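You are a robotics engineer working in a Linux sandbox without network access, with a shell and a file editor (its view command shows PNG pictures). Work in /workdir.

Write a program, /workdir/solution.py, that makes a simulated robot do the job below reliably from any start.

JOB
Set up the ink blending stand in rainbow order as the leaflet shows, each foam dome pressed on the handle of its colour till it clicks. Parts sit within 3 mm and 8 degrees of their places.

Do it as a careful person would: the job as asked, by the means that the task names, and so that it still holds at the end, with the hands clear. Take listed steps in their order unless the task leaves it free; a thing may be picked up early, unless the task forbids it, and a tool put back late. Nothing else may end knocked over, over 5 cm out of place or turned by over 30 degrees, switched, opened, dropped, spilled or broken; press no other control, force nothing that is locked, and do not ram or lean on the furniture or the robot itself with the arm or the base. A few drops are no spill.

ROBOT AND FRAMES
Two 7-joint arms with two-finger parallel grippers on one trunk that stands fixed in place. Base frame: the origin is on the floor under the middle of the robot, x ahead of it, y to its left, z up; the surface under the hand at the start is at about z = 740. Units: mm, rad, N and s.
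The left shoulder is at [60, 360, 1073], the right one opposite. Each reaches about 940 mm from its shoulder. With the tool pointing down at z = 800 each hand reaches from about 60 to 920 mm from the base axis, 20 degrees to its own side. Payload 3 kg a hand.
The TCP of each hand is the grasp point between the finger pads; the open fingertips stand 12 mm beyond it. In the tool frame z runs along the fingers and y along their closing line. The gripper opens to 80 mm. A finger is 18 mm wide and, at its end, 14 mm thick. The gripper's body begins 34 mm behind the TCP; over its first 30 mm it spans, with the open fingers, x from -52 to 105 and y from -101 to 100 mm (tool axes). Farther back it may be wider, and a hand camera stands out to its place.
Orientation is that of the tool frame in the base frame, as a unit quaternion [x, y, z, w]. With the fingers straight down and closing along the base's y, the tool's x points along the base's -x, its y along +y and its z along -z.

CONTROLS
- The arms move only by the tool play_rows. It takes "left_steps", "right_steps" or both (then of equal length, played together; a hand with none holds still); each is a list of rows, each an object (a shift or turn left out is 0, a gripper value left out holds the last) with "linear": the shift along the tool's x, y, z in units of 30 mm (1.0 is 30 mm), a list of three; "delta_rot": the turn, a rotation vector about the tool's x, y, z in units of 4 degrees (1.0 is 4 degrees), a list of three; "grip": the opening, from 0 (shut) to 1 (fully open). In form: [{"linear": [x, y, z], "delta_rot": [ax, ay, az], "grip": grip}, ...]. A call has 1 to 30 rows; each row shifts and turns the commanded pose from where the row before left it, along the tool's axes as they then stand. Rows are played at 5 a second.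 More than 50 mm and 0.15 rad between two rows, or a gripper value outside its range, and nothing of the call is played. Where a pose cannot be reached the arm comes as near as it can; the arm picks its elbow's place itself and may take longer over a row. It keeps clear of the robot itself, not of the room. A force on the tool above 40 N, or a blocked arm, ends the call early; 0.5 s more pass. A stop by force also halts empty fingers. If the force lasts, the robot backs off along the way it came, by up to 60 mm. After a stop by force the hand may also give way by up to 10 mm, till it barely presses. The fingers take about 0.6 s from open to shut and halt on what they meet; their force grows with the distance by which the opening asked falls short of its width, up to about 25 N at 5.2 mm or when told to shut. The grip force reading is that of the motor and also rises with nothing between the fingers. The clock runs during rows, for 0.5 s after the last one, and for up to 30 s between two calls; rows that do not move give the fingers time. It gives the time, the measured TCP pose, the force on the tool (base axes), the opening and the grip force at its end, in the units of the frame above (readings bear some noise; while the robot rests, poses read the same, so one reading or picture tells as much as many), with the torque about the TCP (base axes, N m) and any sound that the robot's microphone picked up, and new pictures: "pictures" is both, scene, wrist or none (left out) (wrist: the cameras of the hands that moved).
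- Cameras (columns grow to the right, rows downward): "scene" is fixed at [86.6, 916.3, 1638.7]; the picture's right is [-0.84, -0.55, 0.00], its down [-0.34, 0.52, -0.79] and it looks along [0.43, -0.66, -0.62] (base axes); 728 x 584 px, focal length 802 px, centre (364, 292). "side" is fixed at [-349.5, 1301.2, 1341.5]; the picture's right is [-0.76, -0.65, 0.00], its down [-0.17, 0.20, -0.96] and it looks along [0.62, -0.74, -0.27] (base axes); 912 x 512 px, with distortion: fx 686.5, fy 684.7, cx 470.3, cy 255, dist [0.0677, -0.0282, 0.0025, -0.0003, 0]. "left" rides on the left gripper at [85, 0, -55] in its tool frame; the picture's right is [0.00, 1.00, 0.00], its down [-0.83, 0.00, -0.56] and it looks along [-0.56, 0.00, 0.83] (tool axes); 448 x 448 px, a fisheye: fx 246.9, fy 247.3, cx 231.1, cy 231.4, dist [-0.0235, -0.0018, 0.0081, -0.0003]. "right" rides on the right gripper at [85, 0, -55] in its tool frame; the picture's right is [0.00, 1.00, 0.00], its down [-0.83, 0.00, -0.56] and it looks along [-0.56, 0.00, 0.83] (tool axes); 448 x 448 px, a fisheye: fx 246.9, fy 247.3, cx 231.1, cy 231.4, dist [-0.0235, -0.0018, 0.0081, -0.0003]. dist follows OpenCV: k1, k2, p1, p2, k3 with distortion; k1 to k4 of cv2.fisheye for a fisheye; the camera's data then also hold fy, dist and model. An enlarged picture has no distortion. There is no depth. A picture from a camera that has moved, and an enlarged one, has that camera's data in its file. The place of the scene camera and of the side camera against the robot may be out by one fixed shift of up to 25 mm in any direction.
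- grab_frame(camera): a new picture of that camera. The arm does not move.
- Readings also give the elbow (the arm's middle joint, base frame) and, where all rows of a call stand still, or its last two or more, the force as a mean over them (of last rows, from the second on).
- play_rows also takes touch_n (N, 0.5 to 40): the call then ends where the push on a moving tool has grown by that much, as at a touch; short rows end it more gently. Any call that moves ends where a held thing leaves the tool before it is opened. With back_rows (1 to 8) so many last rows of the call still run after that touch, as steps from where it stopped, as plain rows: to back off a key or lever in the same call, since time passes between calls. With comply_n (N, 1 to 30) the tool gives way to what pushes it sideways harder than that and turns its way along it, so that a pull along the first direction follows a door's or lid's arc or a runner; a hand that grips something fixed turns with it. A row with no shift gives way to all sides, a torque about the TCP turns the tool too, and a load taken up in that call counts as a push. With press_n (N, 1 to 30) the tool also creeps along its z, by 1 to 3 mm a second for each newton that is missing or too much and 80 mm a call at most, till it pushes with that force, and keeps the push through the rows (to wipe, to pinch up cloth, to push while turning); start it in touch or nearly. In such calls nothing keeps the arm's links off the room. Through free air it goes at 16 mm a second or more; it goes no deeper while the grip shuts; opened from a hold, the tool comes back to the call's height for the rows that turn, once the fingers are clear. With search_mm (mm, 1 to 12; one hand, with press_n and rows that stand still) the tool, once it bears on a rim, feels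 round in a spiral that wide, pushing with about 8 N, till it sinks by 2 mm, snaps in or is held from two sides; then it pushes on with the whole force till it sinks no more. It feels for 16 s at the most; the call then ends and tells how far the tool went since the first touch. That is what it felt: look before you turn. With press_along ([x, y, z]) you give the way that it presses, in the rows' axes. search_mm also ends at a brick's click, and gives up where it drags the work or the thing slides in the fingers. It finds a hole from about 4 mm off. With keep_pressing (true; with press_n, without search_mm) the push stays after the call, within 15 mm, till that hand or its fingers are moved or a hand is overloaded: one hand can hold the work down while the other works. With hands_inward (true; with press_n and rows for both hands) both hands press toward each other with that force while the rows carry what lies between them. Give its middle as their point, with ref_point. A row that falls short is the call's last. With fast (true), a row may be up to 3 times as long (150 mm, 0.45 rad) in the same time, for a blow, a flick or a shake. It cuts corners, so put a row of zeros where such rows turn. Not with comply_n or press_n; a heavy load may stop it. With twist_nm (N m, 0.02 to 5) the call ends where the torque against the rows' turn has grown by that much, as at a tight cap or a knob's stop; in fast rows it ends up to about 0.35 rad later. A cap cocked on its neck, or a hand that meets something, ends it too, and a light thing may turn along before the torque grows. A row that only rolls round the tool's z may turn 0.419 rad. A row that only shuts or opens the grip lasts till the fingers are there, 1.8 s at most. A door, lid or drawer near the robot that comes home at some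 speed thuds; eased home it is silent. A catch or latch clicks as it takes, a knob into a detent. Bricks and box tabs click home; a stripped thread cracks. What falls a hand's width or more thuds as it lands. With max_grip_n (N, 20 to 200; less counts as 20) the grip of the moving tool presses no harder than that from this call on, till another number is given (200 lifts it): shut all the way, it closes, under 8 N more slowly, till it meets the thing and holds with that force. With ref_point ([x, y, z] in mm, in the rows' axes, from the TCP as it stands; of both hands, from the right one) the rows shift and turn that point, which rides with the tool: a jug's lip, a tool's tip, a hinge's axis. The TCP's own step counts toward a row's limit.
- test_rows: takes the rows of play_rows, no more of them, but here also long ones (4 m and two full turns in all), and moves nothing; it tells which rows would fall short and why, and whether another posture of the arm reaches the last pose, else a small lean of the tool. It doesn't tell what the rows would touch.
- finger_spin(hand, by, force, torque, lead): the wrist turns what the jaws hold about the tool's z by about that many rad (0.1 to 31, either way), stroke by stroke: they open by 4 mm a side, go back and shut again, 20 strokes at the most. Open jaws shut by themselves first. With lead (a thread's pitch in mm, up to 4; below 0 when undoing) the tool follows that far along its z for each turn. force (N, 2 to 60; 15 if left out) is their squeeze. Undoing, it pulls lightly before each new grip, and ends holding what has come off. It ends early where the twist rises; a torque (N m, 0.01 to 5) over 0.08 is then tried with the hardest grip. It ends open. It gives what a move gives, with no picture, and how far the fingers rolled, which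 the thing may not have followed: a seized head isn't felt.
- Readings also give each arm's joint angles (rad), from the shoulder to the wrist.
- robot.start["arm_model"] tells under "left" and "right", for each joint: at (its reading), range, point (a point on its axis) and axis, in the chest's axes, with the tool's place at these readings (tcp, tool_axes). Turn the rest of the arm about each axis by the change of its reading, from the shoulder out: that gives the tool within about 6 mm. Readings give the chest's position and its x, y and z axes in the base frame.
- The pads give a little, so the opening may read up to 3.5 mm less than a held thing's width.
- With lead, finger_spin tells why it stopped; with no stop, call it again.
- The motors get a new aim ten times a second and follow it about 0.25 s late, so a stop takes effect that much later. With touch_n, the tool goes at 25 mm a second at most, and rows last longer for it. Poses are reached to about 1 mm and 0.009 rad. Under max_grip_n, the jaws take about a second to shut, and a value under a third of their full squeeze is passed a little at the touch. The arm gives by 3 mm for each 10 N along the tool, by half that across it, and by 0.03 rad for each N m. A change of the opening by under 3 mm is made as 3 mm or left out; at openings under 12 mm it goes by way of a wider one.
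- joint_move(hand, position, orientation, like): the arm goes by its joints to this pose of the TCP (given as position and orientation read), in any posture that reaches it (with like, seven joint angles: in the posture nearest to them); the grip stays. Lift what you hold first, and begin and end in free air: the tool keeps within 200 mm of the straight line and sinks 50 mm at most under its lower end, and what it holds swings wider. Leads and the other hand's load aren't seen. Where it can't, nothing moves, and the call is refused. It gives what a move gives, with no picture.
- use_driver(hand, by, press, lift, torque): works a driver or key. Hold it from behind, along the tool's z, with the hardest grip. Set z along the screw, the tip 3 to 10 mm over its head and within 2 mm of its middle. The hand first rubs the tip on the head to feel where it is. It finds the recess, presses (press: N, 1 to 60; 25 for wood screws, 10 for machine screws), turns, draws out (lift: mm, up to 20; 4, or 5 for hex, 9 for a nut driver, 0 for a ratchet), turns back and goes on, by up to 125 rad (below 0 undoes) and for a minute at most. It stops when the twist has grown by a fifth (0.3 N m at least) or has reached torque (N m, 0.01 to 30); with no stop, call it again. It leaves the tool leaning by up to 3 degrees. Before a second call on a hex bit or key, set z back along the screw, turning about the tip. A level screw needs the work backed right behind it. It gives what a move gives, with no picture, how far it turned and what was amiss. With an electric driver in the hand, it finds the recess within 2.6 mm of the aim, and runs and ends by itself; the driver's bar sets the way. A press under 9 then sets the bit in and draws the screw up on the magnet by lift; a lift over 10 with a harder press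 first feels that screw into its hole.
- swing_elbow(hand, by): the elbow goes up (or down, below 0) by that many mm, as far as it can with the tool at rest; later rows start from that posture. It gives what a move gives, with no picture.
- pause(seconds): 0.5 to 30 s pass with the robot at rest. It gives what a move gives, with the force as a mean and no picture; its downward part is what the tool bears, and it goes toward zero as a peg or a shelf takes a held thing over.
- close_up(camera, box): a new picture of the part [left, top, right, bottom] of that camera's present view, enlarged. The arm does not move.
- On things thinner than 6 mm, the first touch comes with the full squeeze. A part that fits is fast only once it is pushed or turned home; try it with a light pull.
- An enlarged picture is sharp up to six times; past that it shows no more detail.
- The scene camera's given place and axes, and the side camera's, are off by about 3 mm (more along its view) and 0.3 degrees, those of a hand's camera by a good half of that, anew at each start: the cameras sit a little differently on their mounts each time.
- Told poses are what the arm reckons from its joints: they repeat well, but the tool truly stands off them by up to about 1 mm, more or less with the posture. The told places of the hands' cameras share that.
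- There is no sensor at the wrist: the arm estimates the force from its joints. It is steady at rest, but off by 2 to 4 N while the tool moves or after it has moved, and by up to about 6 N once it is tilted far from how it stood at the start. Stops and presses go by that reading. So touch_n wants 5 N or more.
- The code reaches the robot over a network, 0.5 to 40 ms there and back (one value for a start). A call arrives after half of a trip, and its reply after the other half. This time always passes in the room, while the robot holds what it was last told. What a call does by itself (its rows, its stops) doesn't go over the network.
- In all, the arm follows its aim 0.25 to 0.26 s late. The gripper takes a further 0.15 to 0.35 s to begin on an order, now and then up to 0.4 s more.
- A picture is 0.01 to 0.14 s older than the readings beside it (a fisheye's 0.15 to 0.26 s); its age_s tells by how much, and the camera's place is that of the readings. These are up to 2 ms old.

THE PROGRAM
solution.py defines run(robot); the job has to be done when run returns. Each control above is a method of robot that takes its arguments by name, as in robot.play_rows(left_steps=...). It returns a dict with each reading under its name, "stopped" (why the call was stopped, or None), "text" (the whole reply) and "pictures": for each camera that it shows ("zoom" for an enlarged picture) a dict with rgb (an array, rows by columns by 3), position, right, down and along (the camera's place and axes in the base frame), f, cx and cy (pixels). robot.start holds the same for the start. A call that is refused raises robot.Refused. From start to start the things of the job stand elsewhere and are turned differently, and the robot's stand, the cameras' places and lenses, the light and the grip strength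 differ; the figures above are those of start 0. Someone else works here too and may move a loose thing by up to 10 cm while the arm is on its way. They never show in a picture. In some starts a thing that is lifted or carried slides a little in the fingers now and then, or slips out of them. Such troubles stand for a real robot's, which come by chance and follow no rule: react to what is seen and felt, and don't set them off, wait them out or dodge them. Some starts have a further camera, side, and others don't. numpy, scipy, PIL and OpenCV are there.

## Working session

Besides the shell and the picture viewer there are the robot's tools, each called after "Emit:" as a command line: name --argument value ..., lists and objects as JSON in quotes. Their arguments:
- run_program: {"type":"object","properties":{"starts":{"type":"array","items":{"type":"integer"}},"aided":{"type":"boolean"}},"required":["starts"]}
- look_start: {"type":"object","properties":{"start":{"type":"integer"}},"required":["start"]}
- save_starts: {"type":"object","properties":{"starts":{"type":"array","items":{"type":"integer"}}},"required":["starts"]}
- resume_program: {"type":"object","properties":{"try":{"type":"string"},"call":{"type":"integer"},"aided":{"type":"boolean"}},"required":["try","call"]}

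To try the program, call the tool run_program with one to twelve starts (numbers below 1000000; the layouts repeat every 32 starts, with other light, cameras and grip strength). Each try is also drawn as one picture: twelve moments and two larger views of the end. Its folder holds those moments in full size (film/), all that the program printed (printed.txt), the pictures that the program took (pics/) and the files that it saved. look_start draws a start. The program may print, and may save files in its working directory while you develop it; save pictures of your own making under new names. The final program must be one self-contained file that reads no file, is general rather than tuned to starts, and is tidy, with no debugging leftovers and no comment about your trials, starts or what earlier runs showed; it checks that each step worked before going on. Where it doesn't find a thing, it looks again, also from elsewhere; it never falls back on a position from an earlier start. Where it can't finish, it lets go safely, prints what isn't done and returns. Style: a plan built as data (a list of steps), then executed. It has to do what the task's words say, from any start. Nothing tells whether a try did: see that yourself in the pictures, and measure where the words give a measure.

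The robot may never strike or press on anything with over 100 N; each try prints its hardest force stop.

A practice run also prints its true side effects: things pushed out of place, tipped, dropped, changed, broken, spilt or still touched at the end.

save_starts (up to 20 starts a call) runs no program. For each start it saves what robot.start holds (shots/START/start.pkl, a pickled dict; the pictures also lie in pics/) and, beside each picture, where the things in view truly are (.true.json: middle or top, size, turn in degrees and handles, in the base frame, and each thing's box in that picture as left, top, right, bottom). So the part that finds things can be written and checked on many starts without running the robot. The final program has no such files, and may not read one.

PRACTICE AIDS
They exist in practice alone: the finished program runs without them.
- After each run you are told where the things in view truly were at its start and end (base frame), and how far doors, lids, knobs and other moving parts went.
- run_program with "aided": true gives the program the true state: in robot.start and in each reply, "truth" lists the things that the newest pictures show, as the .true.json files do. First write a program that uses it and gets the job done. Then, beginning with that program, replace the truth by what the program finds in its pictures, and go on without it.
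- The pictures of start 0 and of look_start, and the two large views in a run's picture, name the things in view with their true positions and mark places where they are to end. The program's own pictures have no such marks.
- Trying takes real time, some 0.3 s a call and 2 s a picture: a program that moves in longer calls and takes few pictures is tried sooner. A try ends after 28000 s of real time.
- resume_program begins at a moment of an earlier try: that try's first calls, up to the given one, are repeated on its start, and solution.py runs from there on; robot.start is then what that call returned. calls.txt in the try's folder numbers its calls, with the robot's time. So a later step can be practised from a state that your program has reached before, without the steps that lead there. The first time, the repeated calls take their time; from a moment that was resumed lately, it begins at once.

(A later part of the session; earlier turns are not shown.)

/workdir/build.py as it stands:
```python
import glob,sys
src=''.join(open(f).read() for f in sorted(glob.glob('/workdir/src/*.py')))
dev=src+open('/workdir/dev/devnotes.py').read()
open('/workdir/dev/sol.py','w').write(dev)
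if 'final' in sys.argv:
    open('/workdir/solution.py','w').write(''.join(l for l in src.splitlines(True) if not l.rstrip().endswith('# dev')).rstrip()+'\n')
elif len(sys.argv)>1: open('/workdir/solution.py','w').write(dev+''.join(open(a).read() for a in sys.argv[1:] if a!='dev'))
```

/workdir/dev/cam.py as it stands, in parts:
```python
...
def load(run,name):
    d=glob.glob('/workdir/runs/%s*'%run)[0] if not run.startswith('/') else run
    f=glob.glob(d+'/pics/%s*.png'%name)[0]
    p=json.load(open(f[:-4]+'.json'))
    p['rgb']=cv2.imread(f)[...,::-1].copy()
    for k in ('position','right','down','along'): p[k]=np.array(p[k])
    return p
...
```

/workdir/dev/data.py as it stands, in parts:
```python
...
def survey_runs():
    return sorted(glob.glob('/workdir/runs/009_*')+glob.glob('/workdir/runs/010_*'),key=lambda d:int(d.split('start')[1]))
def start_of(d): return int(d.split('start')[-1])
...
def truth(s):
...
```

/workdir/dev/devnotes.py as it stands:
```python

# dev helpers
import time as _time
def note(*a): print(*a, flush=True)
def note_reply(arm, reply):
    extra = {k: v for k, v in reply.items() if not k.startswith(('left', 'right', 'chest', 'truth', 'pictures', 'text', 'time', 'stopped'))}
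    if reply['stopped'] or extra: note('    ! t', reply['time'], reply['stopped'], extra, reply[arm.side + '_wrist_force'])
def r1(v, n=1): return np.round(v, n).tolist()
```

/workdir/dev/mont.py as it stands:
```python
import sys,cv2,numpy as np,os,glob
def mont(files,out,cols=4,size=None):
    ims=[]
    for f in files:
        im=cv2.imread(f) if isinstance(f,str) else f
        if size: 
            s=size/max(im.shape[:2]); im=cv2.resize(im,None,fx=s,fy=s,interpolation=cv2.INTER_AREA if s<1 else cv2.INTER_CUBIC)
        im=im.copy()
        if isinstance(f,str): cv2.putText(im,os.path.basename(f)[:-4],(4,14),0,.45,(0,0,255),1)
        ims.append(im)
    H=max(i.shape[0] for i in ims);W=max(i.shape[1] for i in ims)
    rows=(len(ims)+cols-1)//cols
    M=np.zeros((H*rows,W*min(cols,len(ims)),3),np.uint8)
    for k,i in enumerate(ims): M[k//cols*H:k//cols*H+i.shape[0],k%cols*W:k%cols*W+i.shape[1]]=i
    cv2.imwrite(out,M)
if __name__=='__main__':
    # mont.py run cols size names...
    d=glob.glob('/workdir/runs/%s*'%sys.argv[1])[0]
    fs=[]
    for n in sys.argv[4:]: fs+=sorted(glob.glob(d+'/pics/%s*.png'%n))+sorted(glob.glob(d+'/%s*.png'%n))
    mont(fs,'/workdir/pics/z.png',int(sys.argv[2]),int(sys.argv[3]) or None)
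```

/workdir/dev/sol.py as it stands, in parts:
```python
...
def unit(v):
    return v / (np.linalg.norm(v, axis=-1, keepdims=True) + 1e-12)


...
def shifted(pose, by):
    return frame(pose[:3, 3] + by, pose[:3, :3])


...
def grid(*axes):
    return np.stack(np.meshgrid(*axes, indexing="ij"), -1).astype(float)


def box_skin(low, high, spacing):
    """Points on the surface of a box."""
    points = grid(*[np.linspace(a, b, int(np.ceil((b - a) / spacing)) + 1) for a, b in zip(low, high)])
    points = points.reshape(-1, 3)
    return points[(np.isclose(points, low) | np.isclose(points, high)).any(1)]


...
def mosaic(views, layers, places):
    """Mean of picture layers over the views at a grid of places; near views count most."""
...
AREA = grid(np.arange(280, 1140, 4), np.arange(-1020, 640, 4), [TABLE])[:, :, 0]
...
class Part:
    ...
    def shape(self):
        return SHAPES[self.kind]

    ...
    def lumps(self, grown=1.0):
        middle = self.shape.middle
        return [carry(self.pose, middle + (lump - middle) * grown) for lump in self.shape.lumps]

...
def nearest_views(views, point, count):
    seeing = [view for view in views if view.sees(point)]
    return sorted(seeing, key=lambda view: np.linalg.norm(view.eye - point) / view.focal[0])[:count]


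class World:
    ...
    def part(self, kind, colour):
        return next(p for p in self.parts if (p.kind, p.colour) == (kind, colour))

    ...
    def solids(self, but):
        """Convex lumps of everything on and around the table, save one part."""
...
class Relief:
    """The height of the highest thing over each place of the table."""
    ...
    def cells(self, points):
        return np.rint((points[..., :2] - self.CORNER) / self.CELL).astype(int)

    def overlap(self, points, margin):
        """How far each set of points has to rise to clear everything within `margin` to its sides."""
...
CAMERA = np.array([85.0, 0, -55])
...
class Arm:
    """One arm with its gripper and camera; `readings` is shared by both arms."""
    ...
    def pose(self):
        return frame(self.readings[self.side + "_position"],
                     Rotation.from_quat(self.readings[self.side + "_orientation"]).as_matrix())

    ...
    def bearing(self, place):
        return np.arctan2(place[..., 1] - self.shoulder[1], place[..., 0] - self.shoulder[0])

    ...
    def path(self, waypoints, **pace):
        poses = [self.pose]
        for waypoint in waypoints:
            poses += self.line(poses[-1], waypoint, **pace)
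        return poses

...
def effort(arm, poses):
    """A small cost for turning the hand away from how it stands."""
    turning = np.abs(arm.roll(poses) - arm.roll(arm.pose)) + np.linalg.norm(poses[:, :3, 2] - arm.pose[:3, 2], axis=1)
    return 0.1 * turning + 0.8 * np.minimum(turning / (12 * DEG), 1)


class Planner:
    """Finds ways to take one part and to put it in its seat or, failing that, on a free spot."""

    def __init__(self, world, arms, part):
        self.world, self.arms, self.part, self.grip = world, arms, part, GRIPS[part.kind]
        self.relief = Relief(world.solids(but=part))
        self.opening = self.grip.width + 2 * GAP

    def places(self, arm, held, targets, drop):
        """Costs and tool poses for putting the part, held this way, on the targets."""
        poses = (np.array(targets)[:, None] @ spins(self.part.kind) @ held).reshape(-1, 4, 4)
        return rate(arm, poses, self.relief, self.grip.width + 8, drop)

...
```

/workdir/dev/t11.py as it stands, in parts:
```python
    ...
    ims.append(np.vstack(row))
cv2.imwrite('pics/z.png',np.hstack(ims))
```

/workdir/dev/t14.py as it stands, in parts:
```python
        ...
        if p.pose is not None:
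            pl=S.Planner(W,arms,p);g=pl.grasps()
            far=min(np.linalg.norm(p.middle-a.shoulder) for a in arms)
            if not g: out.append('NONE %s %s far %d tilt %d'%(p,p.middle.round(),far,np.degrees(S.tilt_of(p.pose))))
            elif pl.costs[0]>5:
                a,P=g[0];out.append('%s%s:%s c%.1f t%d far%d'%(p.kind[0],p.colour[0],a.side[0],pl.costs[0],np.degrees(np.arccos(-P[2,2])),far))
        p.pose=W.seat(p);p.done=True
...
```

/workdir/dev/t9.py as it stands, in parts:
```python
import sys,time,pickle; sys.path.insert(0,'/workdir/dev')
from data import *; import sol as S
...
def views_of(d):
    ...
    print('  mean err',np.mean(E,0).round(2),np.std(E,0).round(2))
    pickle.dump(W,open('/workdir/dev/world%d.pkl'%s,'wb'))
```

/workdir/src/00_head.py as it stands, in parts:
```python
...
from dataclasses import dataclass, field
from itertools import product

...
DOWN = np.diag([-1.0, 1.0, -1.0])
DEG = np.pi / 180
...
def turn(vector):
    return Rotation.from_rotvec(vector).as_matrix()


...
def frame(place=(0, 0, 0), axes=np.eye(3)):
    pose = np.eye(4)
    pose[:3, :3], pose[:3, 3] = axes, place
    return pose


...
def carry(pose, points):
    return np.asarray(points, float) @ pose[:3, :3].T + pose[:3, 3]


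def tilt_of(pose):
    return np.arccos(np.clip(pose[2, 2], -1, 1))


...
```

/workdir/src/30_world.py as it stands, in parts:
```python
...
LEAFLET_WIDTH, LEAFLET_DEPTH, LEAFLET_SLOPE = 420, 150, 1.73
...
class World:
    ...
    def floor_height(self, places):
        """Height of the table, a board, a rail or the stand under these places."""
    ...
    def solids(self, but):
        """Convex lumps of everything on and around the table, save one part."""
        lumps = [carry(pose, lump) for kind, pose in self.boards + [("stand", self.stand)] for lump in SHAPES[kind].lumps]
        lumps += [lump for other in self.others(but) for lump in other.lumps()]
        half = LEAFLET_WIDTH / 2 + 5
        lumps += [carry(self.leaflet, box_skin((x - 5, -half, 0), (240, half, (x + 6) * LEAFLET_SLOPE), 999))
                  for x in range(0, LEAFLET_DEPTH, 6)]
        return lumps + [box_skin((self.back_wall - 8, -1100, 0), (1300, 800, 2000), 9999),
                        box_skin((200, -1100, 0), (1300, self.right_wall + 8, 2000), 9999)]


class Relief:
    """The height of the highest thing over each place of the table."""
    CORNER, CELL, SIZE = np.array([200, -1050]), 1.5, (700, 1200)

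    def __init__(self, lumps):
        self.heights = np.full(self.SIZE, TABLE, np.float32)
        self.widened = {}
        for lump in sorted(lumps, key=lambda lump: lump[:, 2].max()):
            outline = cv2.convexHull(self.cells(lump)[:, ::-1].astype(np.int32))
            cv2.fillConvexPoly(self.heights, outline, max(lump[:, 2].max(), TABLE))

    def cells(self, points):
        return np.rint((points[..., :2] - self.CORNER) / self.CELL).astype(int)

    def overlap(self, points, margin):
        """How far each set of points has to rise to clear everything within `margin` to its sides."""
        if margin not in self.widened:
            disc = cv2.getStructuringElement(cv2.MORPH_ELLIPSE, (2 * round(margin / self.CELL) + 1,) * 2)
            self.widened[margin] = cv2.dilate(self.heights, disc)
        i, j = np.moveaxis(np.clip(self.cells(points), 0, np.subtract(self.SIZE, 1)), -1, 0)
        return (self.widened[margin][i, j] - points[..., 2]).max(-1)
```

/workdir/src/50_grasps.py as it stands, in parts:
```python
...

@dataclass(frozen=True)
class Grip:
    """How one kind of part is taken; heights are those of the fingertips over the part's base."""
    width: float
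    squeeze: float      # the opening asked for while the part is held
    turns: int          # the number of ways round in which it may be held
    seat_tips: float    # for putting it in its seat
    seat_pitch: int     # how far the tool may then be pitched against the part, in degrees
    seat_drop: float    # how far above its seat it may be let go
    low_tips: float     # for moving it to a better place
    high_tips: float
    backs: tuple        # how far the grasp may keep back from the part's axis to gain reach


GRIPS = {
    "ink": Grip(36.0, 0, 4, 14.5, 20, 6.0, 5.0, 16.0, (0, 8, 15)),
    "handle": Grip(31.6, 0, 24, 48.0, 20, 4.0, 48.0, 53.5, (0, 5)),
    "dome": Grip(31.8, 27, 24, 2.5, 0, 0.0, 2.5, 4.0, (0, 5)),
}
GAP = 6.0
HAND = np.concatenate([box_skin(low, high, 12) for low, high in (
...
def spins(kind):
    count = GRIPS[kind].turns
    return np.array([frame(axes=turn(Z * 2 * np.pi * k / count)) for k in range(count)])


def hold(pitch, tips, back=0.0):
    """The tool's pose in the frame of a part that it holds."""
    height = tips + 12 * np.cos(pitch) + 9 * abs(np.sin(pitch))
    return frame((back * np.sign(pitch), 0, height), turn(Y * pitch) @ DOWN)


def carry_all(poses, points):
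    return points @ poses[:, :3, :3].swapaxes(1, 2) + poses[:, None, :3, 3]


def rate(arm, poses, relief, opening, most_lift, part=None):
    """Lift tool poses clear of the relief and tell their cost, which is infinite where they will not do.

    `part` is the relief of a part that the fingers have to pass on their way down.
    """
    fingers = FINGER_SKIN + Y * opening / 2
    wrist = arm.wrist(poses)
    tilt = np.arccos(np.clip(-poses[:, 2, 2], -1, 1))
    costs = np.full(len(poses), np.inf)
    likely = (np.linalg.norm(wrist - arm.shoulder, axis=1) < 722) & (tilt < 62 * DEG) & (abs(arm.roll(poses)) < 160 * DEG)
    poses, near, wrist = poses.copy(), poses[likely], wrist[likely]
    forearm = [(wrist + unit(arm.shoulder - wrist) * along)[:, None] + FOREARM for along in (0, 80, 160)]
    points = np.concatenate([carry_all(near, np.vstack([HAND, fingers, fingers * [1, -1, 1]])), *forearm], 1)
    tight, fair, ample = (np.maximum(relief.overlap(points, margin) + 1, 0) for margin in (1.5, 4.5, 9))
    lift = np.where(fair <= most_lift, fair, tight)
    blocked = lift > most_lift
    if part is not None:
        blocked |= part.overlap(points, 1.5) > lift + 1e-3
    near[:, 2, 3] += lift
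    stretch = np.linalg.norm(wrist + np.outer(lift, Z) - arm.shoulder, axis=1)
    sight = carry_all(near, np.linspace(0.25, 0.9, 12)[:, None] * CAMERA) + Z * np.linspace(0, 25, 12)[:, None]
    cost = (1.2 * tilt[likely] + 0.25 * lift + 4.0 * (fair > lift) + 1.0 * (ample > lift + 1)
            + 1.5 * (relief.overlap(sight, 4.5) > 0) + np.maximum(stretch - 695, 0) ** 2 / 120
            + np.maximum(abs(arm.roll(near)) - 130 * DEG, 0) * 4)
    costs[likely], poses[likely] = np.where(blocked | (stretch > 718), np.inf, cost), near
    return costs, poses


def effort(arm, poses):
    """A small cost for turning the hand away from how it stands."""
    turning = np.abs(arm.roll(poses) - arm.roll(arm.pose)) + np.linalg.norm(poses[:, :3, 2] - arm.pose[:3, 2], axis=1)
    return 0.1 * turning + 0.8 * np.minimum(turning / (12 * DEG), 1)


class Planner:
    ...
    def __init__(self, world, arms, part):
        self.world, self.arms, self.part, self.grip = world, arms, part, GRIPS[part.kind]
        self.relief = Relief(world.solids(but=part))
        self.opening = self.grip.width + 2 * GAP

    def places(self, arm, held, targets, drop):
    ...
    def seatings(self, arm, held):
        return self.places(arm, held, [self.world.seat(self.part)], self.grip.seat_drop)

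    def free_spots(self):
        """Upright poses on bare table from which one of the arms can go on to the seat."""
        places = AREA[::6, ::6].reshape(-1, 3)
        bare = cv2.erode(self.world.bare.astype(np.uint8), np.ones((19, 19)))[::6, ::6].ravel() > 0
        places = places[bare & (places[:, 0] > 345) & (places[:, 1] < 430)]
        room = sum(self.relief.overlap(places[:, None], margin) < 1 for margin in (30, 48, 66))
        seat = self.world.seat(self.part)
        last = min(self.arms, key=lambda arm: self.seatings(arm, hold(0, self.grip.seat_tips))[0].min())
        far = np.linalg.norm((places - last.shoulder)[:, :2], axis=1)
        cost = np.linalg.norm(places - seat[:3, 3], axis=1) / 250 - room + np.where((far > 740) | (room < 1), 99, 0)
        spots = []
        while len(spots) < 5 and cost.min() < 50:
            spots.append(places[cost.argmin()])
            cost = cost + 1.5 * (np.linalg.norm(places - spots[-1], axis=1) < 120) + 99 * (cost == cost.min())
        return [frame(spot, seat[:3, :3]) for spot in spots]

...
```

```bash
cd /workdir; python3 - <<'E'
s=open('src/50_grasps.py').read()
a=s.index('@dataclass(frozen=True)'); b=s.index('GAP = 6.0')
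s=s[:a]+'''@dataclass(frozen=True)
class Grip:
    """How one kind of part is taken; heights count from the part's base."""
    width: float
    squeeze: float      # the opening asked for while the part is held
    turns: int          # the number of ways round in which it may be held
    middle: float       # height of the band that the pads grip
    play: float         # how far the middle of the pads may be off that band
    seat_tips: float    # height of the fingertips when it is taken to its seat
    seat_pitch: int     # how far the tool may then be pitched against the part, in degrees
    seat_drop: float    # how far above its seat it may be let go
    side: int           # its tilt when it lies on its side, in degrees


GRIPS = {
    "ink": Grip(36.0, 0, 4, 12.0, 15.0, 14.5, 20, 6.5, 90),
    "handle": Grip(31.6, 0, 24, 56.3, 7.0, 48.0, 20, 4.0, 83),
    "dome": Grip(31.8, 27, 24, 10.0, 6.0, 2.5, 0, 0.0, 0),
}
'''+s[b:]
a=s.index('def hold(pitch'); b=s.index('def carry_all')
s=s[:a]+'''def seating_hold(grip, pitch):
    """The tool's pose in the frame of a part that is to go to its seat."""
    return frame(Z * (grip.seat_tips + 12 * np.cos(pitch) + 9 * abs(np.sin(pitch))), turn(Y * pitch) @ DOWN)


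def moving_hold(grip, pitch, back):
    """The tool's pose in the frame of a part that is only to be moved; keeping `back` gains reach."""
    return frame(Z * grip.middle, turn(Y * pitch) @ DOWN) @ frame(-Z * (3 + back))


'''+s[b:]
a=s.index('    def free_spots'); 
s=s[:a]+'''    @cached_property
    def spots(self):
        """Poses on bare table from which the part is easier to take on: upright ones and ones on its side."""
        places = AREA[::6, ::6].reshape(-1, 3)
        bare = cv2.erode(self.world.bare.astype(np.uint8), np.ones((19, 19)))[::6, ::6].ravel() > 0
        places = places[bare & (places[:, 0] > 345) & (places[:, 1] < 430)]
        room = sum(self.relief.overlap(places[:, None], margin) < 1 for margin in (30, 48, 66, 90))
        last = min(self.arms, key=lambda arm: self.seatings(arm, seating_hold(self.grip, 0))[0].min())
        seat = self.world.seat(self.part)
        far = np.linalg.norm((places - last.shoulder)[:, :2], axis=1) > 740
        cost = np.linalg.norm(places - seat[:3, 3], axis=1) / 250 - room + 99 * (far | (room < 1))
        upright, lying = [], []
        while len(upright) < 5 and cost.min() < 50:
            spot = places[cost.argmin()]
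            cost = cost + 1.5 * (np.linalg.norm(places - spot, axis=1) < 120) + 99 * (cost == cost.min())
            upright.append(frame(spot, seat[:3, :3]))
            for yaw in (150, 180, 210) if self.grip.side else ():
                axes = turn(Z * (last.bearing(spot) + yaw * DEG)) @ turn(Y * self.grip.side * DEG)
                middle = axes @ self.part.shape.middle * [1, 1, 0]
                lying.append(frame(spot - middle - Z * (self.part.shape.skin @ axes[2]).min(), axes))
        return upright, lying

    def grasps_with(self, holds, onward):
        """Ways to take the part with one of these (hold, cost) pairs, the best first, as (arm, tool pose)."""
        options = []
        for arm, (held, extra) in product(self.arms, holds):
            off = np.linalg.norm(carry(held, Z * 3) - Z * self.grip.middle)
            costs, poses = rate(arm, self.part.pose @ spins(self.part.kind) @ held, self.relief, self.opening,
                                max(self.grip.play - off, 1.5), self.own)
            if np.isfinite(costs).any():
                costs += extra + effort(arm, poses) + onward(arm, held)[0].min(initial=np.inf)
                for miss in self.part.misses:
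                    costs += 3.0 * (np.linalg.norm(poses[:, :3, :3] - miss[:3, :3], axis=(1, 2)) < 0.5)
                options += [(cost, arm, pose) for cost, pose in zip(costs, poses) if np.isfinite(cost)]
        self.costs = sorted(o[0] for o in options)  # dev
        return [option[1:] for option in sorted(options, key=lambda option: option[0])]

    def grasps(self, direct=True):
        """Lists of ways to take the part: for its seat, then to stand it elsewhere, then to lay it elsewhere."""
        grip = self.grip
        if direct:
            pitches = range(-grip.seat_pitch, grip.seat_pitch + 1, 10)
            yield self.grasps_with([(seating_hold(grip, p * DEG), 0.08 * abs(p)) for p in pitches], self.seatings)
        tilt = tilt_of(self.part.pose) / DEG
        for targets, goal in zip(self.spots, (0, grip.side)):
            holds = [(moving_hold(grip, pitch * DEG, back), 0.2 * back)
                     for pitch in range(-180, 180, 6) for back in (0, 0.4 * grip.play, 0.8 * grip.play)
                     if max(abs(abs(pitch) - tilt), abs(abs(pitch) - goal)) <= 60]
            if targets and (goal == 0 or tilt > 45):
                yield self.grasps_with(holds, lambda arm, held: self.places(arm, held, targets, 4.0))

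'''
s=s.replace('''        self.opening = self.grip.width + 2 * GAP
''','''        self.own = Relief(part.lumps())
        self.opening = self.grip.width + 2 * GAP
''')
s=s.replace("relief.overlap(points, margin) + 1, 0)","relief.overlap(points, margin) + 1.5, 0)")
open('src/50_grasps.py','w').write(s)
s=open('src/00_head.py').read()
s=s.replace("from itertools import product","from functools import cached_property\nfrom itertools import product")
open('src/00_head.py','w').write(s)
s=open('dev/t14.py').read()
s=s.replace("g=pl.grasps()","k,g=next(((k,g) for k,g in enumerate(pl.grasps()) if g),(9,[]))").replace("elif pl.costs[0]>5:","elif pl.costs[0]>5 or k:").replace("'%s%s:%s c%.1f t%d far%d'%(p.kind[0],p.colour[0],a.side[0],","'%s%s:%s%d c%.1f t%d far%d'%(p.kind[0],p.colour[0],a.side[0],k,").replace("np.arccos(-P[2,2])","np.arccos(min(1,-P[2,2]))")
open('dev/t14.py','w').write(s)
E
python3 build.py; (python3 dev/t14.py 0 1 2 3 4 5 6 7 > /tmp/a.txt &  python3 dev/t14.py 8 9 10 11 12 13 14 15 > /tmp/b.txt; wait); cat /tmp/a.txt /tmp/b.txt
```

```text
0 5 do:l1 c1.8 t12 far872
1 10 ib:r1 c6.1 t48 far937 | ho:l1 c0.4 t0 far745 | hp:l1 c6.5 t54 far950 | dp:r1 c11.0 t36 far624
2 8 hg:r2 c1.4 t12 far824 | hp:l1 c2.4 t36 far918 | db:l1 c1.7 t6 far862
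3 6 hg:l1 c6.9 t53 far951 | do:l1 c2.5 t18 far836
4 11 ho:l1 c2.9 t36 far917 | hp:l1 c0.4 t0 far784 | db:l1 c2.4 t17 far885
5 7 NONE purple handle [932. 171. 774.] far 940 tilt 0 | dg:l1 c1.8 t12 far863
6 15 ir:r1 c2.8 t3 far852 | ho:l1 c3.1 t25 far710 | hg:l2 c2.5 t13 far859 | do:l1 c1.9 t12 far864
7 16 iy:r1 c7.4 t48 far944 | ib:r1 c11.0 t25 far811 | hg:l2 c3.3 t28 far865 | hp:l1 c0.8 t6 far843 | db:l1 c5.5 t42 far937
8 16 iy:r1 c4.0 t42 far912 | hg:l1 c2.7 t22 far620 | hp:l1 c6.9 t53 far952 | do:l1 c2.1 t5 far806 | db:l1 c1.8 t12 far872
9 13 NONE green handle [742. -29. 754.] far 822 tilt 82 | hp:l1 c0.2 t0 far719 | dg:l1 c3.7 t23 far904 | db:l1 c1.1 t0 far838
10 10 NONE blue ink [ 923. -479.  752.] far 928 tilt 0 | ho:l1 c2.4 t36 far921 | db:l1 c1.8 t12 far866
11 10 NONE red ink [ 908. -515.  752.] far 919 tilt 0 | hp:l1 c3.1 t48 far933 | db:l1 c3.2 t23 far901 | dp:r1 c10.8 t36 far604
12 11 hg:l1 c3.1 t31 far780 | do:l1 c2.3 t5 far844 | db:l1 c0.4 t0 far783
13 12 NONE yellow ink [ 890. -540.  752.] far 907 tilt 0 | NONE orange handle [747. -31. 754.] far 825 tilt 82 | NONE green handle [696. -70. 754.] far 768 tilt 82 | hp:l1 c2.1 t23 far905 | db:l1 c0.7 t0 far791
14 8 ho:l1 c2.7 t22 far591 | NONE green handle [741.  63. 754.] far 808 tilt 79 | dg:l1 c3.9 t36 far925 | db:l0 c5.9 t0 far696
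15 4 ir:r1 c1.2 t15 far625 | NONE blue ink [ 770. -568.  757.] far 804 tilt 14
```

```bash
cd /workdir; cat > dev/t15.py <<'E'
import sys; sys.path.insert(0,'/workdir/dev')
from t9 import *
import io,contextlib
cases=[a.split(':') for a in sys.argv[1:]]
ims=[]
for s,k,c in cases:
    s=int(s);d=[d for d in survey_runs() if start_of(d)==s][0]
    with contextlib.redirect_stdout(io.StringIO()): V=views_of(d)
    W=pickle.load(open('dev/world%d.pkl'%s,'rb'));p=W.part(k,c);m=p.middle
    g=S.grid(np.arange(150,-150,-1),np.arange(150,-150,-1),[0])[:,:,0]+m
    im=S.mosaic(S.nearest_views(V,m,1),lambda v:cv2.split(v.rgb),g)[0]
    im=np.ascontiguousarray((np.clip(np.moveaxis(im,0,-1)[...,::-1]*.7,0,1)*255).astype(np.uint8))
    h=S.Relief(W.solids(p));ij=h.cells(g);H=h.heights[ij[...,0],ij[...,1]]
    e=(np.abs(np.diff(H,axis=0,append=H[-1:]))+np.abs(np.diff(H,axis=1,append=H[:,-1:])))>7
    im[e]=(255,0,255);cv2.putText(im,'%d %s %s'%(s,c,k),(3,14),0,.5,(0,0,255))
    ims.append(im)
while len(ims)%5: ims.append(ims[0]*0)
cv2.imwrite('pics/z.png',np.vstack([np.hstack(ims[i:i+5]) for i in range(0,len(ims),5)]))
E
python3 dev/t15.py 5:handle:purple 9:handle:green 10:ink:blue 11:ink:red 13:ink:yellow 13:handle:orange 13:handle:green 14:handle:green 15:ink:blue 1:dome:purple
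```

```text
(no output)
```

View /workdir/pics/z.png

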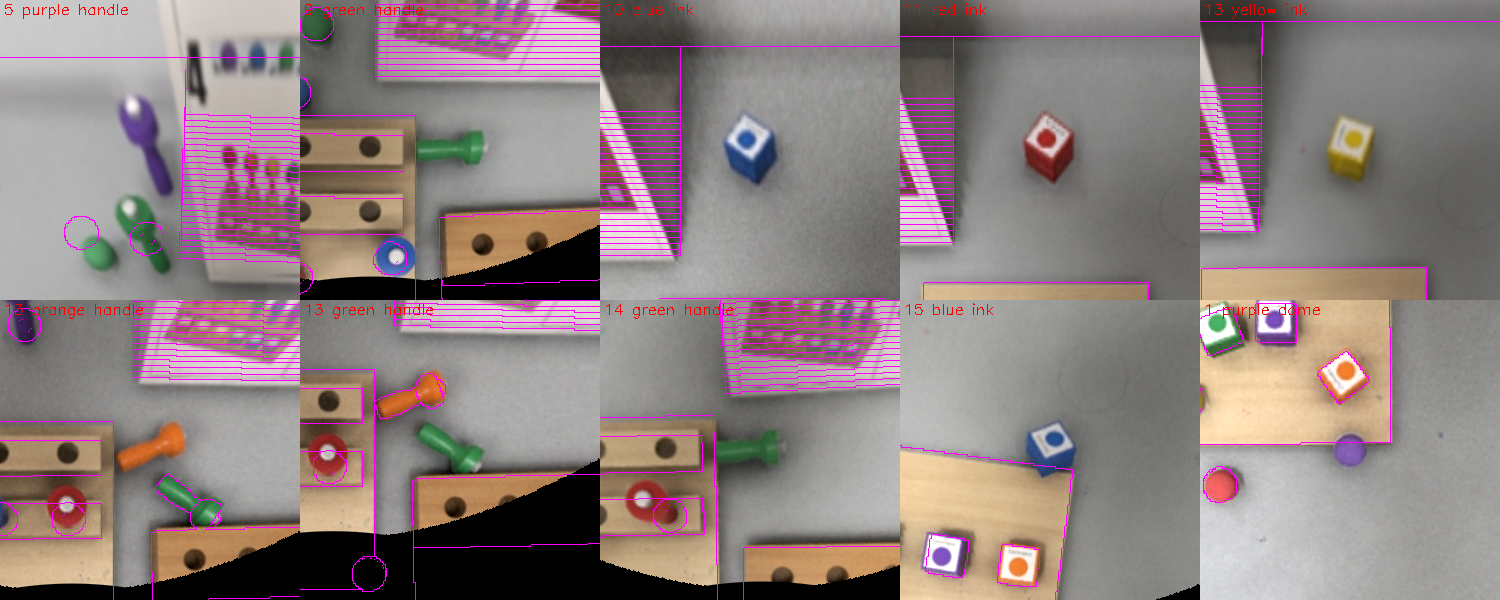

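```bash
cd /workdir; cat > src/50_grasps.py <<'E'

# ---------------------------------------------------------------- choosing grasps and places

@dataclass(frozen=True)
class Grip:
    """How one kind of part is taken; heights count from the part's base, and angles are in degrees."""
    bands: tuple        # (height, width) of the places for the pads; all but the first serve on a lying part only
    play: float         # how far the middle of the pads may be off a band
    squeeze: float      # the opening asked for while the part is held
    turns: int          # the number of ways round in which it may be held
    skews: tuple        # (about its axis, across it): how the jaws may be askew when nothing else will do
    side: int           # its tilt when it lies on its side
    seat_tips: float    # height of the fingertips when it is taken to its seat
    seat_pitch: int     # how far the tool may then be pitched against the part
    seat_drop: float    # how far above its seat it may be let go

    @property
    def width(self):
        return self.bands[0][1]


GRIPS = {
    "ink": Grip(((12, 36),), 15, 0, 4, tuple(product((0, -10, 10, -20, 20), (0, -10, 10, -20, 20))), 90, 14.5, 20, 6.5),
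    "handle": Grip(((56.3, 31.6), (32, 19), (14, 19.8)), 7, 0, 36, tuple(product([0], (0, -11, 11, -22, 22))),
                   83, 48, 20, 4),
    "dome": Grip(((10, 31.8),), 6, 27, 24, ((0, 0), (0, -10), (0, 10)), 0, 2.5, 0, 0),
}
GAP = 6.0
HAND = np.concatenate([box_skin(low, high, 12) for low, high in (
    ((-22, -102, -100), (22, 102, -34)), ((-53, -13, -83), (-29, 13, -44)), ((20, -14, -100), (112, 14, -68)),
    ((73, -14, -68), (96, 14, -47)), ((-46, -90, -150), (46, 90, -108)), ((-50, -50, -270), (50, 50, -150)))])
FINGER_SKIN = np.concatenate([box_skin(low, high, 5) for low, high in (
    ((-9, 0, -6), (9, 14, 12)), ((-10, 5, -14), (10, 20, -6)), ((-11, 8, -34), (11, 26, -14)))])
FOREARM = 65 * unit(box_skin((-1, -1, -1), (1, 1, 0), 0.4))


@dataclass
class Option:
    cost: float
    arm: Arm
    pose: np.ndarray
    opening: float


def spins(kind):
    count = GRIPS[kind].turns
    return np.array([frame(axes=turn(Z * 2 * np.pi * k / count)) for k in range(count)])


def carry_all(poses, points):
    return points @ poses[:, :3, :3].swapaxes(1, 2) + poses[:, None, :3, 3]


def rate(arm, poses, relief, opening, most_lift, part=None):
    """Lift tool poses clear of the relief; returns the costs and poses of those that will do.

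    `part` is the relief of a part that the fingers have to pass on their way down.
    """
    poses = poses[(np.linalg.norm(arm.wrist(poses) - arm.shoulder, axis=1) < 722) & (poses[:, 2, 2] < -0.46)]
    poses = poses[abs(arm.roll(poses)) < 160 * DEG]
    fingers = np.vstack([(FINGER_SKIN + Y * opening / 2) * [1, side, 1] for side in (1, -1)])
    poses = poses[relief.overlap(carry_all(poses, fingers[::3]), 1.5) < most_lift]
    wrist = arm.wrist(poses)
    forearm = [(wrist + unit(arm.shoulder - wrist) * along)[:, None] + FOREARM for along in (0, 80, 160)]
    points = np.concatenate([carry_all(poses, np.vstack([HAND, fingers])), *forearm], 1)
    tight, fair, ample = (np.maximum(relief.overlap(points, margin) + 1.5, 0) for margin in (1.5, 4.5, 9))
    lift = np.where(fair <= most_lift, fair, tight)
    stretch = np.linalg.norm(wrist + np.outer(lift, Z) - arm.shoulder, axis=1)
    good = (lift <= most_lift) & (stretch < 718)
    if part is not None:
        good &= part.overlap(points, 1.5) <= lift
    poses[:, 2, 3] += lift
    sight = carry_all(poses, np.linspace(0.25, 0.9, 12)[:, None] * CAMERA) + Z * np.linspace(0, 25, 12)[:, None]
    costs = (1.2 * np.arccos(np.clip(-poses[:, 2, 2], -1, 1)) + 0.25 * lift + 4.0 * (fair > lift) + (ample > lift + 1)
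             + 1.5 * (relief.overlap(sight, 4.5) > 0) + np.maximum(stretch - 695, 0) ** 2 / 120
             + np.maximum(abs(arm.roll(poses)) - 130 * DEG, 0) * 4)
    return costs[good], poses[good]


def effort(arm, poses):
    """A small cost for turning the hand away from how it stands."""
    turning = np.abs(arm.roll(poses) - arm.roll(arm.pose)) + np.linalg.norm(poses[:, :3, 2] - arm.pose[:3, 2], axis=1)
    return 0.1 * turning + 0.8 * np.minimum(turning / (12 * DEG), 1)


class Planner:
    """Finds ways to take one part and to put it in its seat or, failing that, on a free spot.

    A hold is the tool's pose in the frame of the part.
    """

    def __init__(self, world, arms, part, lumps=()):
        self.world, self.arms, self.part, self.grip = world, arms, part, GRIPS[part.kind]
        self.relief = Relief(world.solids(but=part) + list(lumps))

    def places(self, arm, hold, targets, drop=4.0):
        """Costs and tool poses for putting the part, held this way, on the targets."""
        poses = (np.reshape(targets, (-1, 1, 4, 4)) @ spins(self.part.kind) @ hold).reshape(-1, 4, 4)
        return rate(arm, poses, self.relief, self.grip.width + 8, drop)

    def seatings(self, arm, hold):
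        return self.places(arm, hold, [self.world.seat(self.part)], self.grip.seat_drop)

    def standings(self, arm, hold):
        return self.places(arm, hold, self.spots[0])

    def layings(self, arm, hold):
        return self.places(arm, hold, self.spots[1])

    @cached_property
    def spots(self):
        """Poses on bare table from which the part is easier to take on: upright ones and ones on its side."""
        places = AREA[::6, ::6].reshape(-1, 3)
        bare = cv2.erode(self.world.bare.astype(np.uint8), np.ones((19, 19)))[::6, ::6].ravel() > 0
        places = places[bare & (places[:, 0] > 345) & (places[:, 1] < 430)]
        room = sum(self.relief.overlap(places[:, None], margin) < 1 for margin in (30, 48, 66, 90))
        seat = self.world.seat(self.part)
        last = min(self.arms, key=lambda arm: np.linalg.norm(seat[:3, 3] - arm.shoulder))
        far = np.linalg.norm((places - last.shoulder)[:, :2], axis=1) > 740
        cost = np.linalg.norm(places - seat[:3, 3], axis=1) / 250 - room + 99 * (far | (room < 1))
        upright, lying = [], []
        while len(upright) < 4 and cost.min() < 50:
            spot = places[cost.argmin()]
            cost = cost + 1.5 * (np.linalg.norm(places - spot, axis=1) < 120) + 99 * (cost == cost.min())
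            upright.append(frame(spot, seat[:3, :3]))
            for yaw in (150, 180, 210) if self.grip.side else ():
                axes = turn(Z * (last.bearing(spot) + yaw * DEG)) @ turn(Y * self.grip.side * DEG)
                middle = axes @ self.part.shape.middle * [1, 1, 0]
                lying.append(frame(spot - middle - Z * (self.part.shape.skin @ axes[2]).min(), axes))
        return upright, lying

    def seating_holds(self):
        """Holds as (hold, opening, most lift, cost)."""
        grip = self.grip
        for pitch in np.arange(-grip.seat_pitch, grip.seat_pitch + 1, 10) * DEG:
            height = grip.seat_tips + 12 * np.cos(pitch) + 9 * abs(np.sin(pitch))
            yield frame(Z * height, turn(Y * pitch) @ DOWN), grip.width + 2 * GAP, 1.5, 4.5 * abs(pitch)

    def moving_holds(self, goal, skews):
        """Holds for bringing the part to the tilt `goal`; keeping back from the band gains reach."""
        grip, tilt = self.grip, tilt_of(self.part.pose) / DEG
        pitches = [p for p in range(-180, 180, 6) if max(abs(abs(p) - tilt), abs(abs(p) - goal)) <= 60]
        for (height, width), (skew, roll), pitch, back in product(
                grip.bands if 45 < tilt < 135 else grip.bands[:1], skews, pitches, np.array([0, 0.4, 0.8]) * grip.play):
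            axes = Rotation.from_euler("ZXY", (skew, roll, pitch), degrees=True).as_matrix() @ DOWN
            askew = np.hypot(skew, roll)
            yield (frame(Z * height, axes) @ frame(-Z * (3 + back)), width + 2 * GAP + 0.45 * askew,
                   max(grip.play - back, 1.5), 0.2 * back + 0.15 * askew)

    def grasps(self, direct=True):
        """Options for taking the part, the best first; with `direct` false, none that lead to its seat."""
        grip, own, options = self.grip, Relief(self.part.lumps()), []
        ways = [(0, self.seating_holds(), self.seatings)] if direct else []
        for extra, skews in ((0, grip.skews[:1]), (2, grip.skews[1:])):
            ways.append((5 + extra, self.moving_holds(0, skews), self.standings))
            if grip.side and tilt_of(self.part.pose) > 45 * DEG:
                ways.append((8 + extra, self.moving_holds(grip.side, skews), self.layings))
        turned = self.part.pose @ spins(self.part.kind)
        for base, holds, onward in ways:
            if min((option.cost for option in options), default=np.inf) < base + 2.5:
                continue
            for (hold, opening, most_lift, extra), arm in product(holds, self.arms):
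                costs, poses = rate(arm, turned @ hold, self.relief, opening, most_lift, own)
                if len(costs):
                    costs += base + extra + effort(arm, poses) + onward(arm, hold)[0].min(initial=np.inf)
                    for miss in self.part.misses:
                        costs += 3.0 * (np.linalg.norm(poses[:, :3, :3] - miss[:3, :3], axis=(1, 2)) < 0.5)
                    options += [Option(cost, arm, pose, opening) for cost, pose in zip(costs, poses) if cost < np.inf]
        return sorted(options, key=lambda option: option.cost)

E
python3 - <<'E'
s=open('src/30_world.py').read()
s=s.replace('''        half = LEAFLET_WIDTH / 2 + 5
        lumps += [carry(self.leaflet, box_skin((x - 5, -half, 0), (240, half, (x + 6) * LEAFLET_SLOPE), 999))
                  for x in range(0, LEAFLET_DEPTH, 6)]''','''        half = LEAFLET_WIDTH / 2 + 2
        lumps += [carry(self.leaflet, box_skin((x, -half, 0), (240, half, (x + 4) * LEAFLET_SLOPE), 999))
                  for x in range(0, LEAFLET_DEPTH, 3)]''')
s=s.replace('''        i, j = np.moveaxis(np.clip(self.cells(points), 0, np.subtract(self.SIZE, 1)), -1, 0)
        return (self.widened[margin][i, j] - points[..., 2]).max(-1)''','''        heights = self.widened[margin].take(self.cells(points) @ [self.SIZE[1], 1], mode="clip")
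        return (heights - points[..., 2]).max(-1)''')
s=s.replace("np.array([200, -1050]), 1.5, (700, 1200)","np.array([0, -1200]), 1.5, (850, 1400)").replace("box_skin((self.back_wall - 8, -1100, 0), (1300, 800, 2000), 9999)","box_skin((self.back_wall - 6, -1200, 0), (1300, 900, 2000), 9999)").replace("box_skin((200, -1100, 0), (1300, self.right_wall + 8, 2000), 9999)","box_skin((0, -1200, 0), (1300, self.right_wall + 6, 2000), 9999)")
open('src/30_world.py','w').write(s)
E
cat > dev/t14.py <<'E'
import sys; sys.path.insert(0,'/workdir/dev')
from t9 import *
rd={'left_position':[400,480,1030],'right_position':[400,-480,1030],'left_orientation':[0,1,0,0],'right_orientation':[0,1,0,0]}
arms=[S.Arm(None,h,rd) for h in ('left','right')]
def load(s):
    W=pickle.load(open('dev/world%d.pkl'%s,'rb'));T=truth(s)
    for p in W.parts:
        t=T.get((p.kind,p.colour))
        if p.pose is None: continue
        if (t['tilt']<3 if t else S.tilt_of(p.pose)<.25 and p.kind=='dome'):
            m=p.middle if not t else np.array(t['centre'])
            z=t['foot_top_z'][0] if t else W.floor_height(m[None])[0]
            p.pose=S.frame((m[0],m[1],z),S.turn(S.Z*np.arctan2(p.pose[1,0],p.pose[0,0])))
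        elif t: p.pose=S.shifted(p.pose,np.array(t['centre'])-p.middle)
    return W
def show(p,g):
    far=min(np.linalg.norm(p.middle-a.shoulder) for a in arms)
    if not g: return 'NONE %s %s far %d tilt %d'%(p,p.middle.round(),far,np.degrees(S.tilt_of(p.pose)))
    o=g[0];return '%s%s:%s c%.1f t%d o%d far%d'%(p.kind[0],p.colour[0],o.arm.side[0],o.cost,np.degrees(np.arccos(min(1,-o.pose[2,2]))),o.opening,far)
if __name__=='__main__':
  for s in map(int,sys.argv[1:]):
    W=load(s);out=[];t0=time.time()
    for kind in S.SEATS:
      for p in W.parts:
        if p.kind==kind and p.pose is not None:
            g=S.Planner(W,arms,p).grasps()
            if not g or g[0].cost>9: out.append(show(p,g))
      for p in W.parts:
        if p.kind==kind: p.pose=W.seat(p);p.done=True
    print(s,round(time.time()-t0),' | '.join(out),flush=True)
E
python3 build.py; (OMP_NUM_THREADS=1 python3 dev/t14.py 0 1 2 3 4 5 6 7 > /tmp/a.txt &  OMP_NUM_THREADS=1 python3 dev/t14.py 8 9 10 11 12 13 14 15 > /tmp/b.txt; wait); cat /tmp/a.txt /tmp/b.txt
```

```text
0 3 
1 11 ib:r c11.3 t48 o48 far937 | hp:l c11.3 t48 o43 far950 | dp:r c12.0 t36 o43 far624
2 10 
3 5 hg:l c11.6 t48 o43 far951
4 9 
5 5 hp:l c16.8 t54 o43 far940
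6 10 hg:l c9.5 t13 o43 far859
7 11 iy:r c12.4 t48 o48 far944 | hg:l c10.2 t15 o31 far865 | db:l c10.5 t42 o43 far937
8 12 iy:r c9.0 t42 o48 far912 | hp:l c11.8 t48 o43 far952
9 9 
10 8 ib:r c17.3 t37 o54 far928
11 8 ir:r c15.2 t37 o54 far919 | dp:r c15.8 t36 o43 far604
12 8 
13 17 iy:r c15.3 t20 o57 far907 | ho:r c11.5 t5 o31 far825 | hg:r c11.5 t13 o31 far768
14 11 hg:l c10.2 t15 o43 far808
15 11 ir:r c9.9 t11 o52 far625 | ib:r c9.8 t7 o52 far804
```

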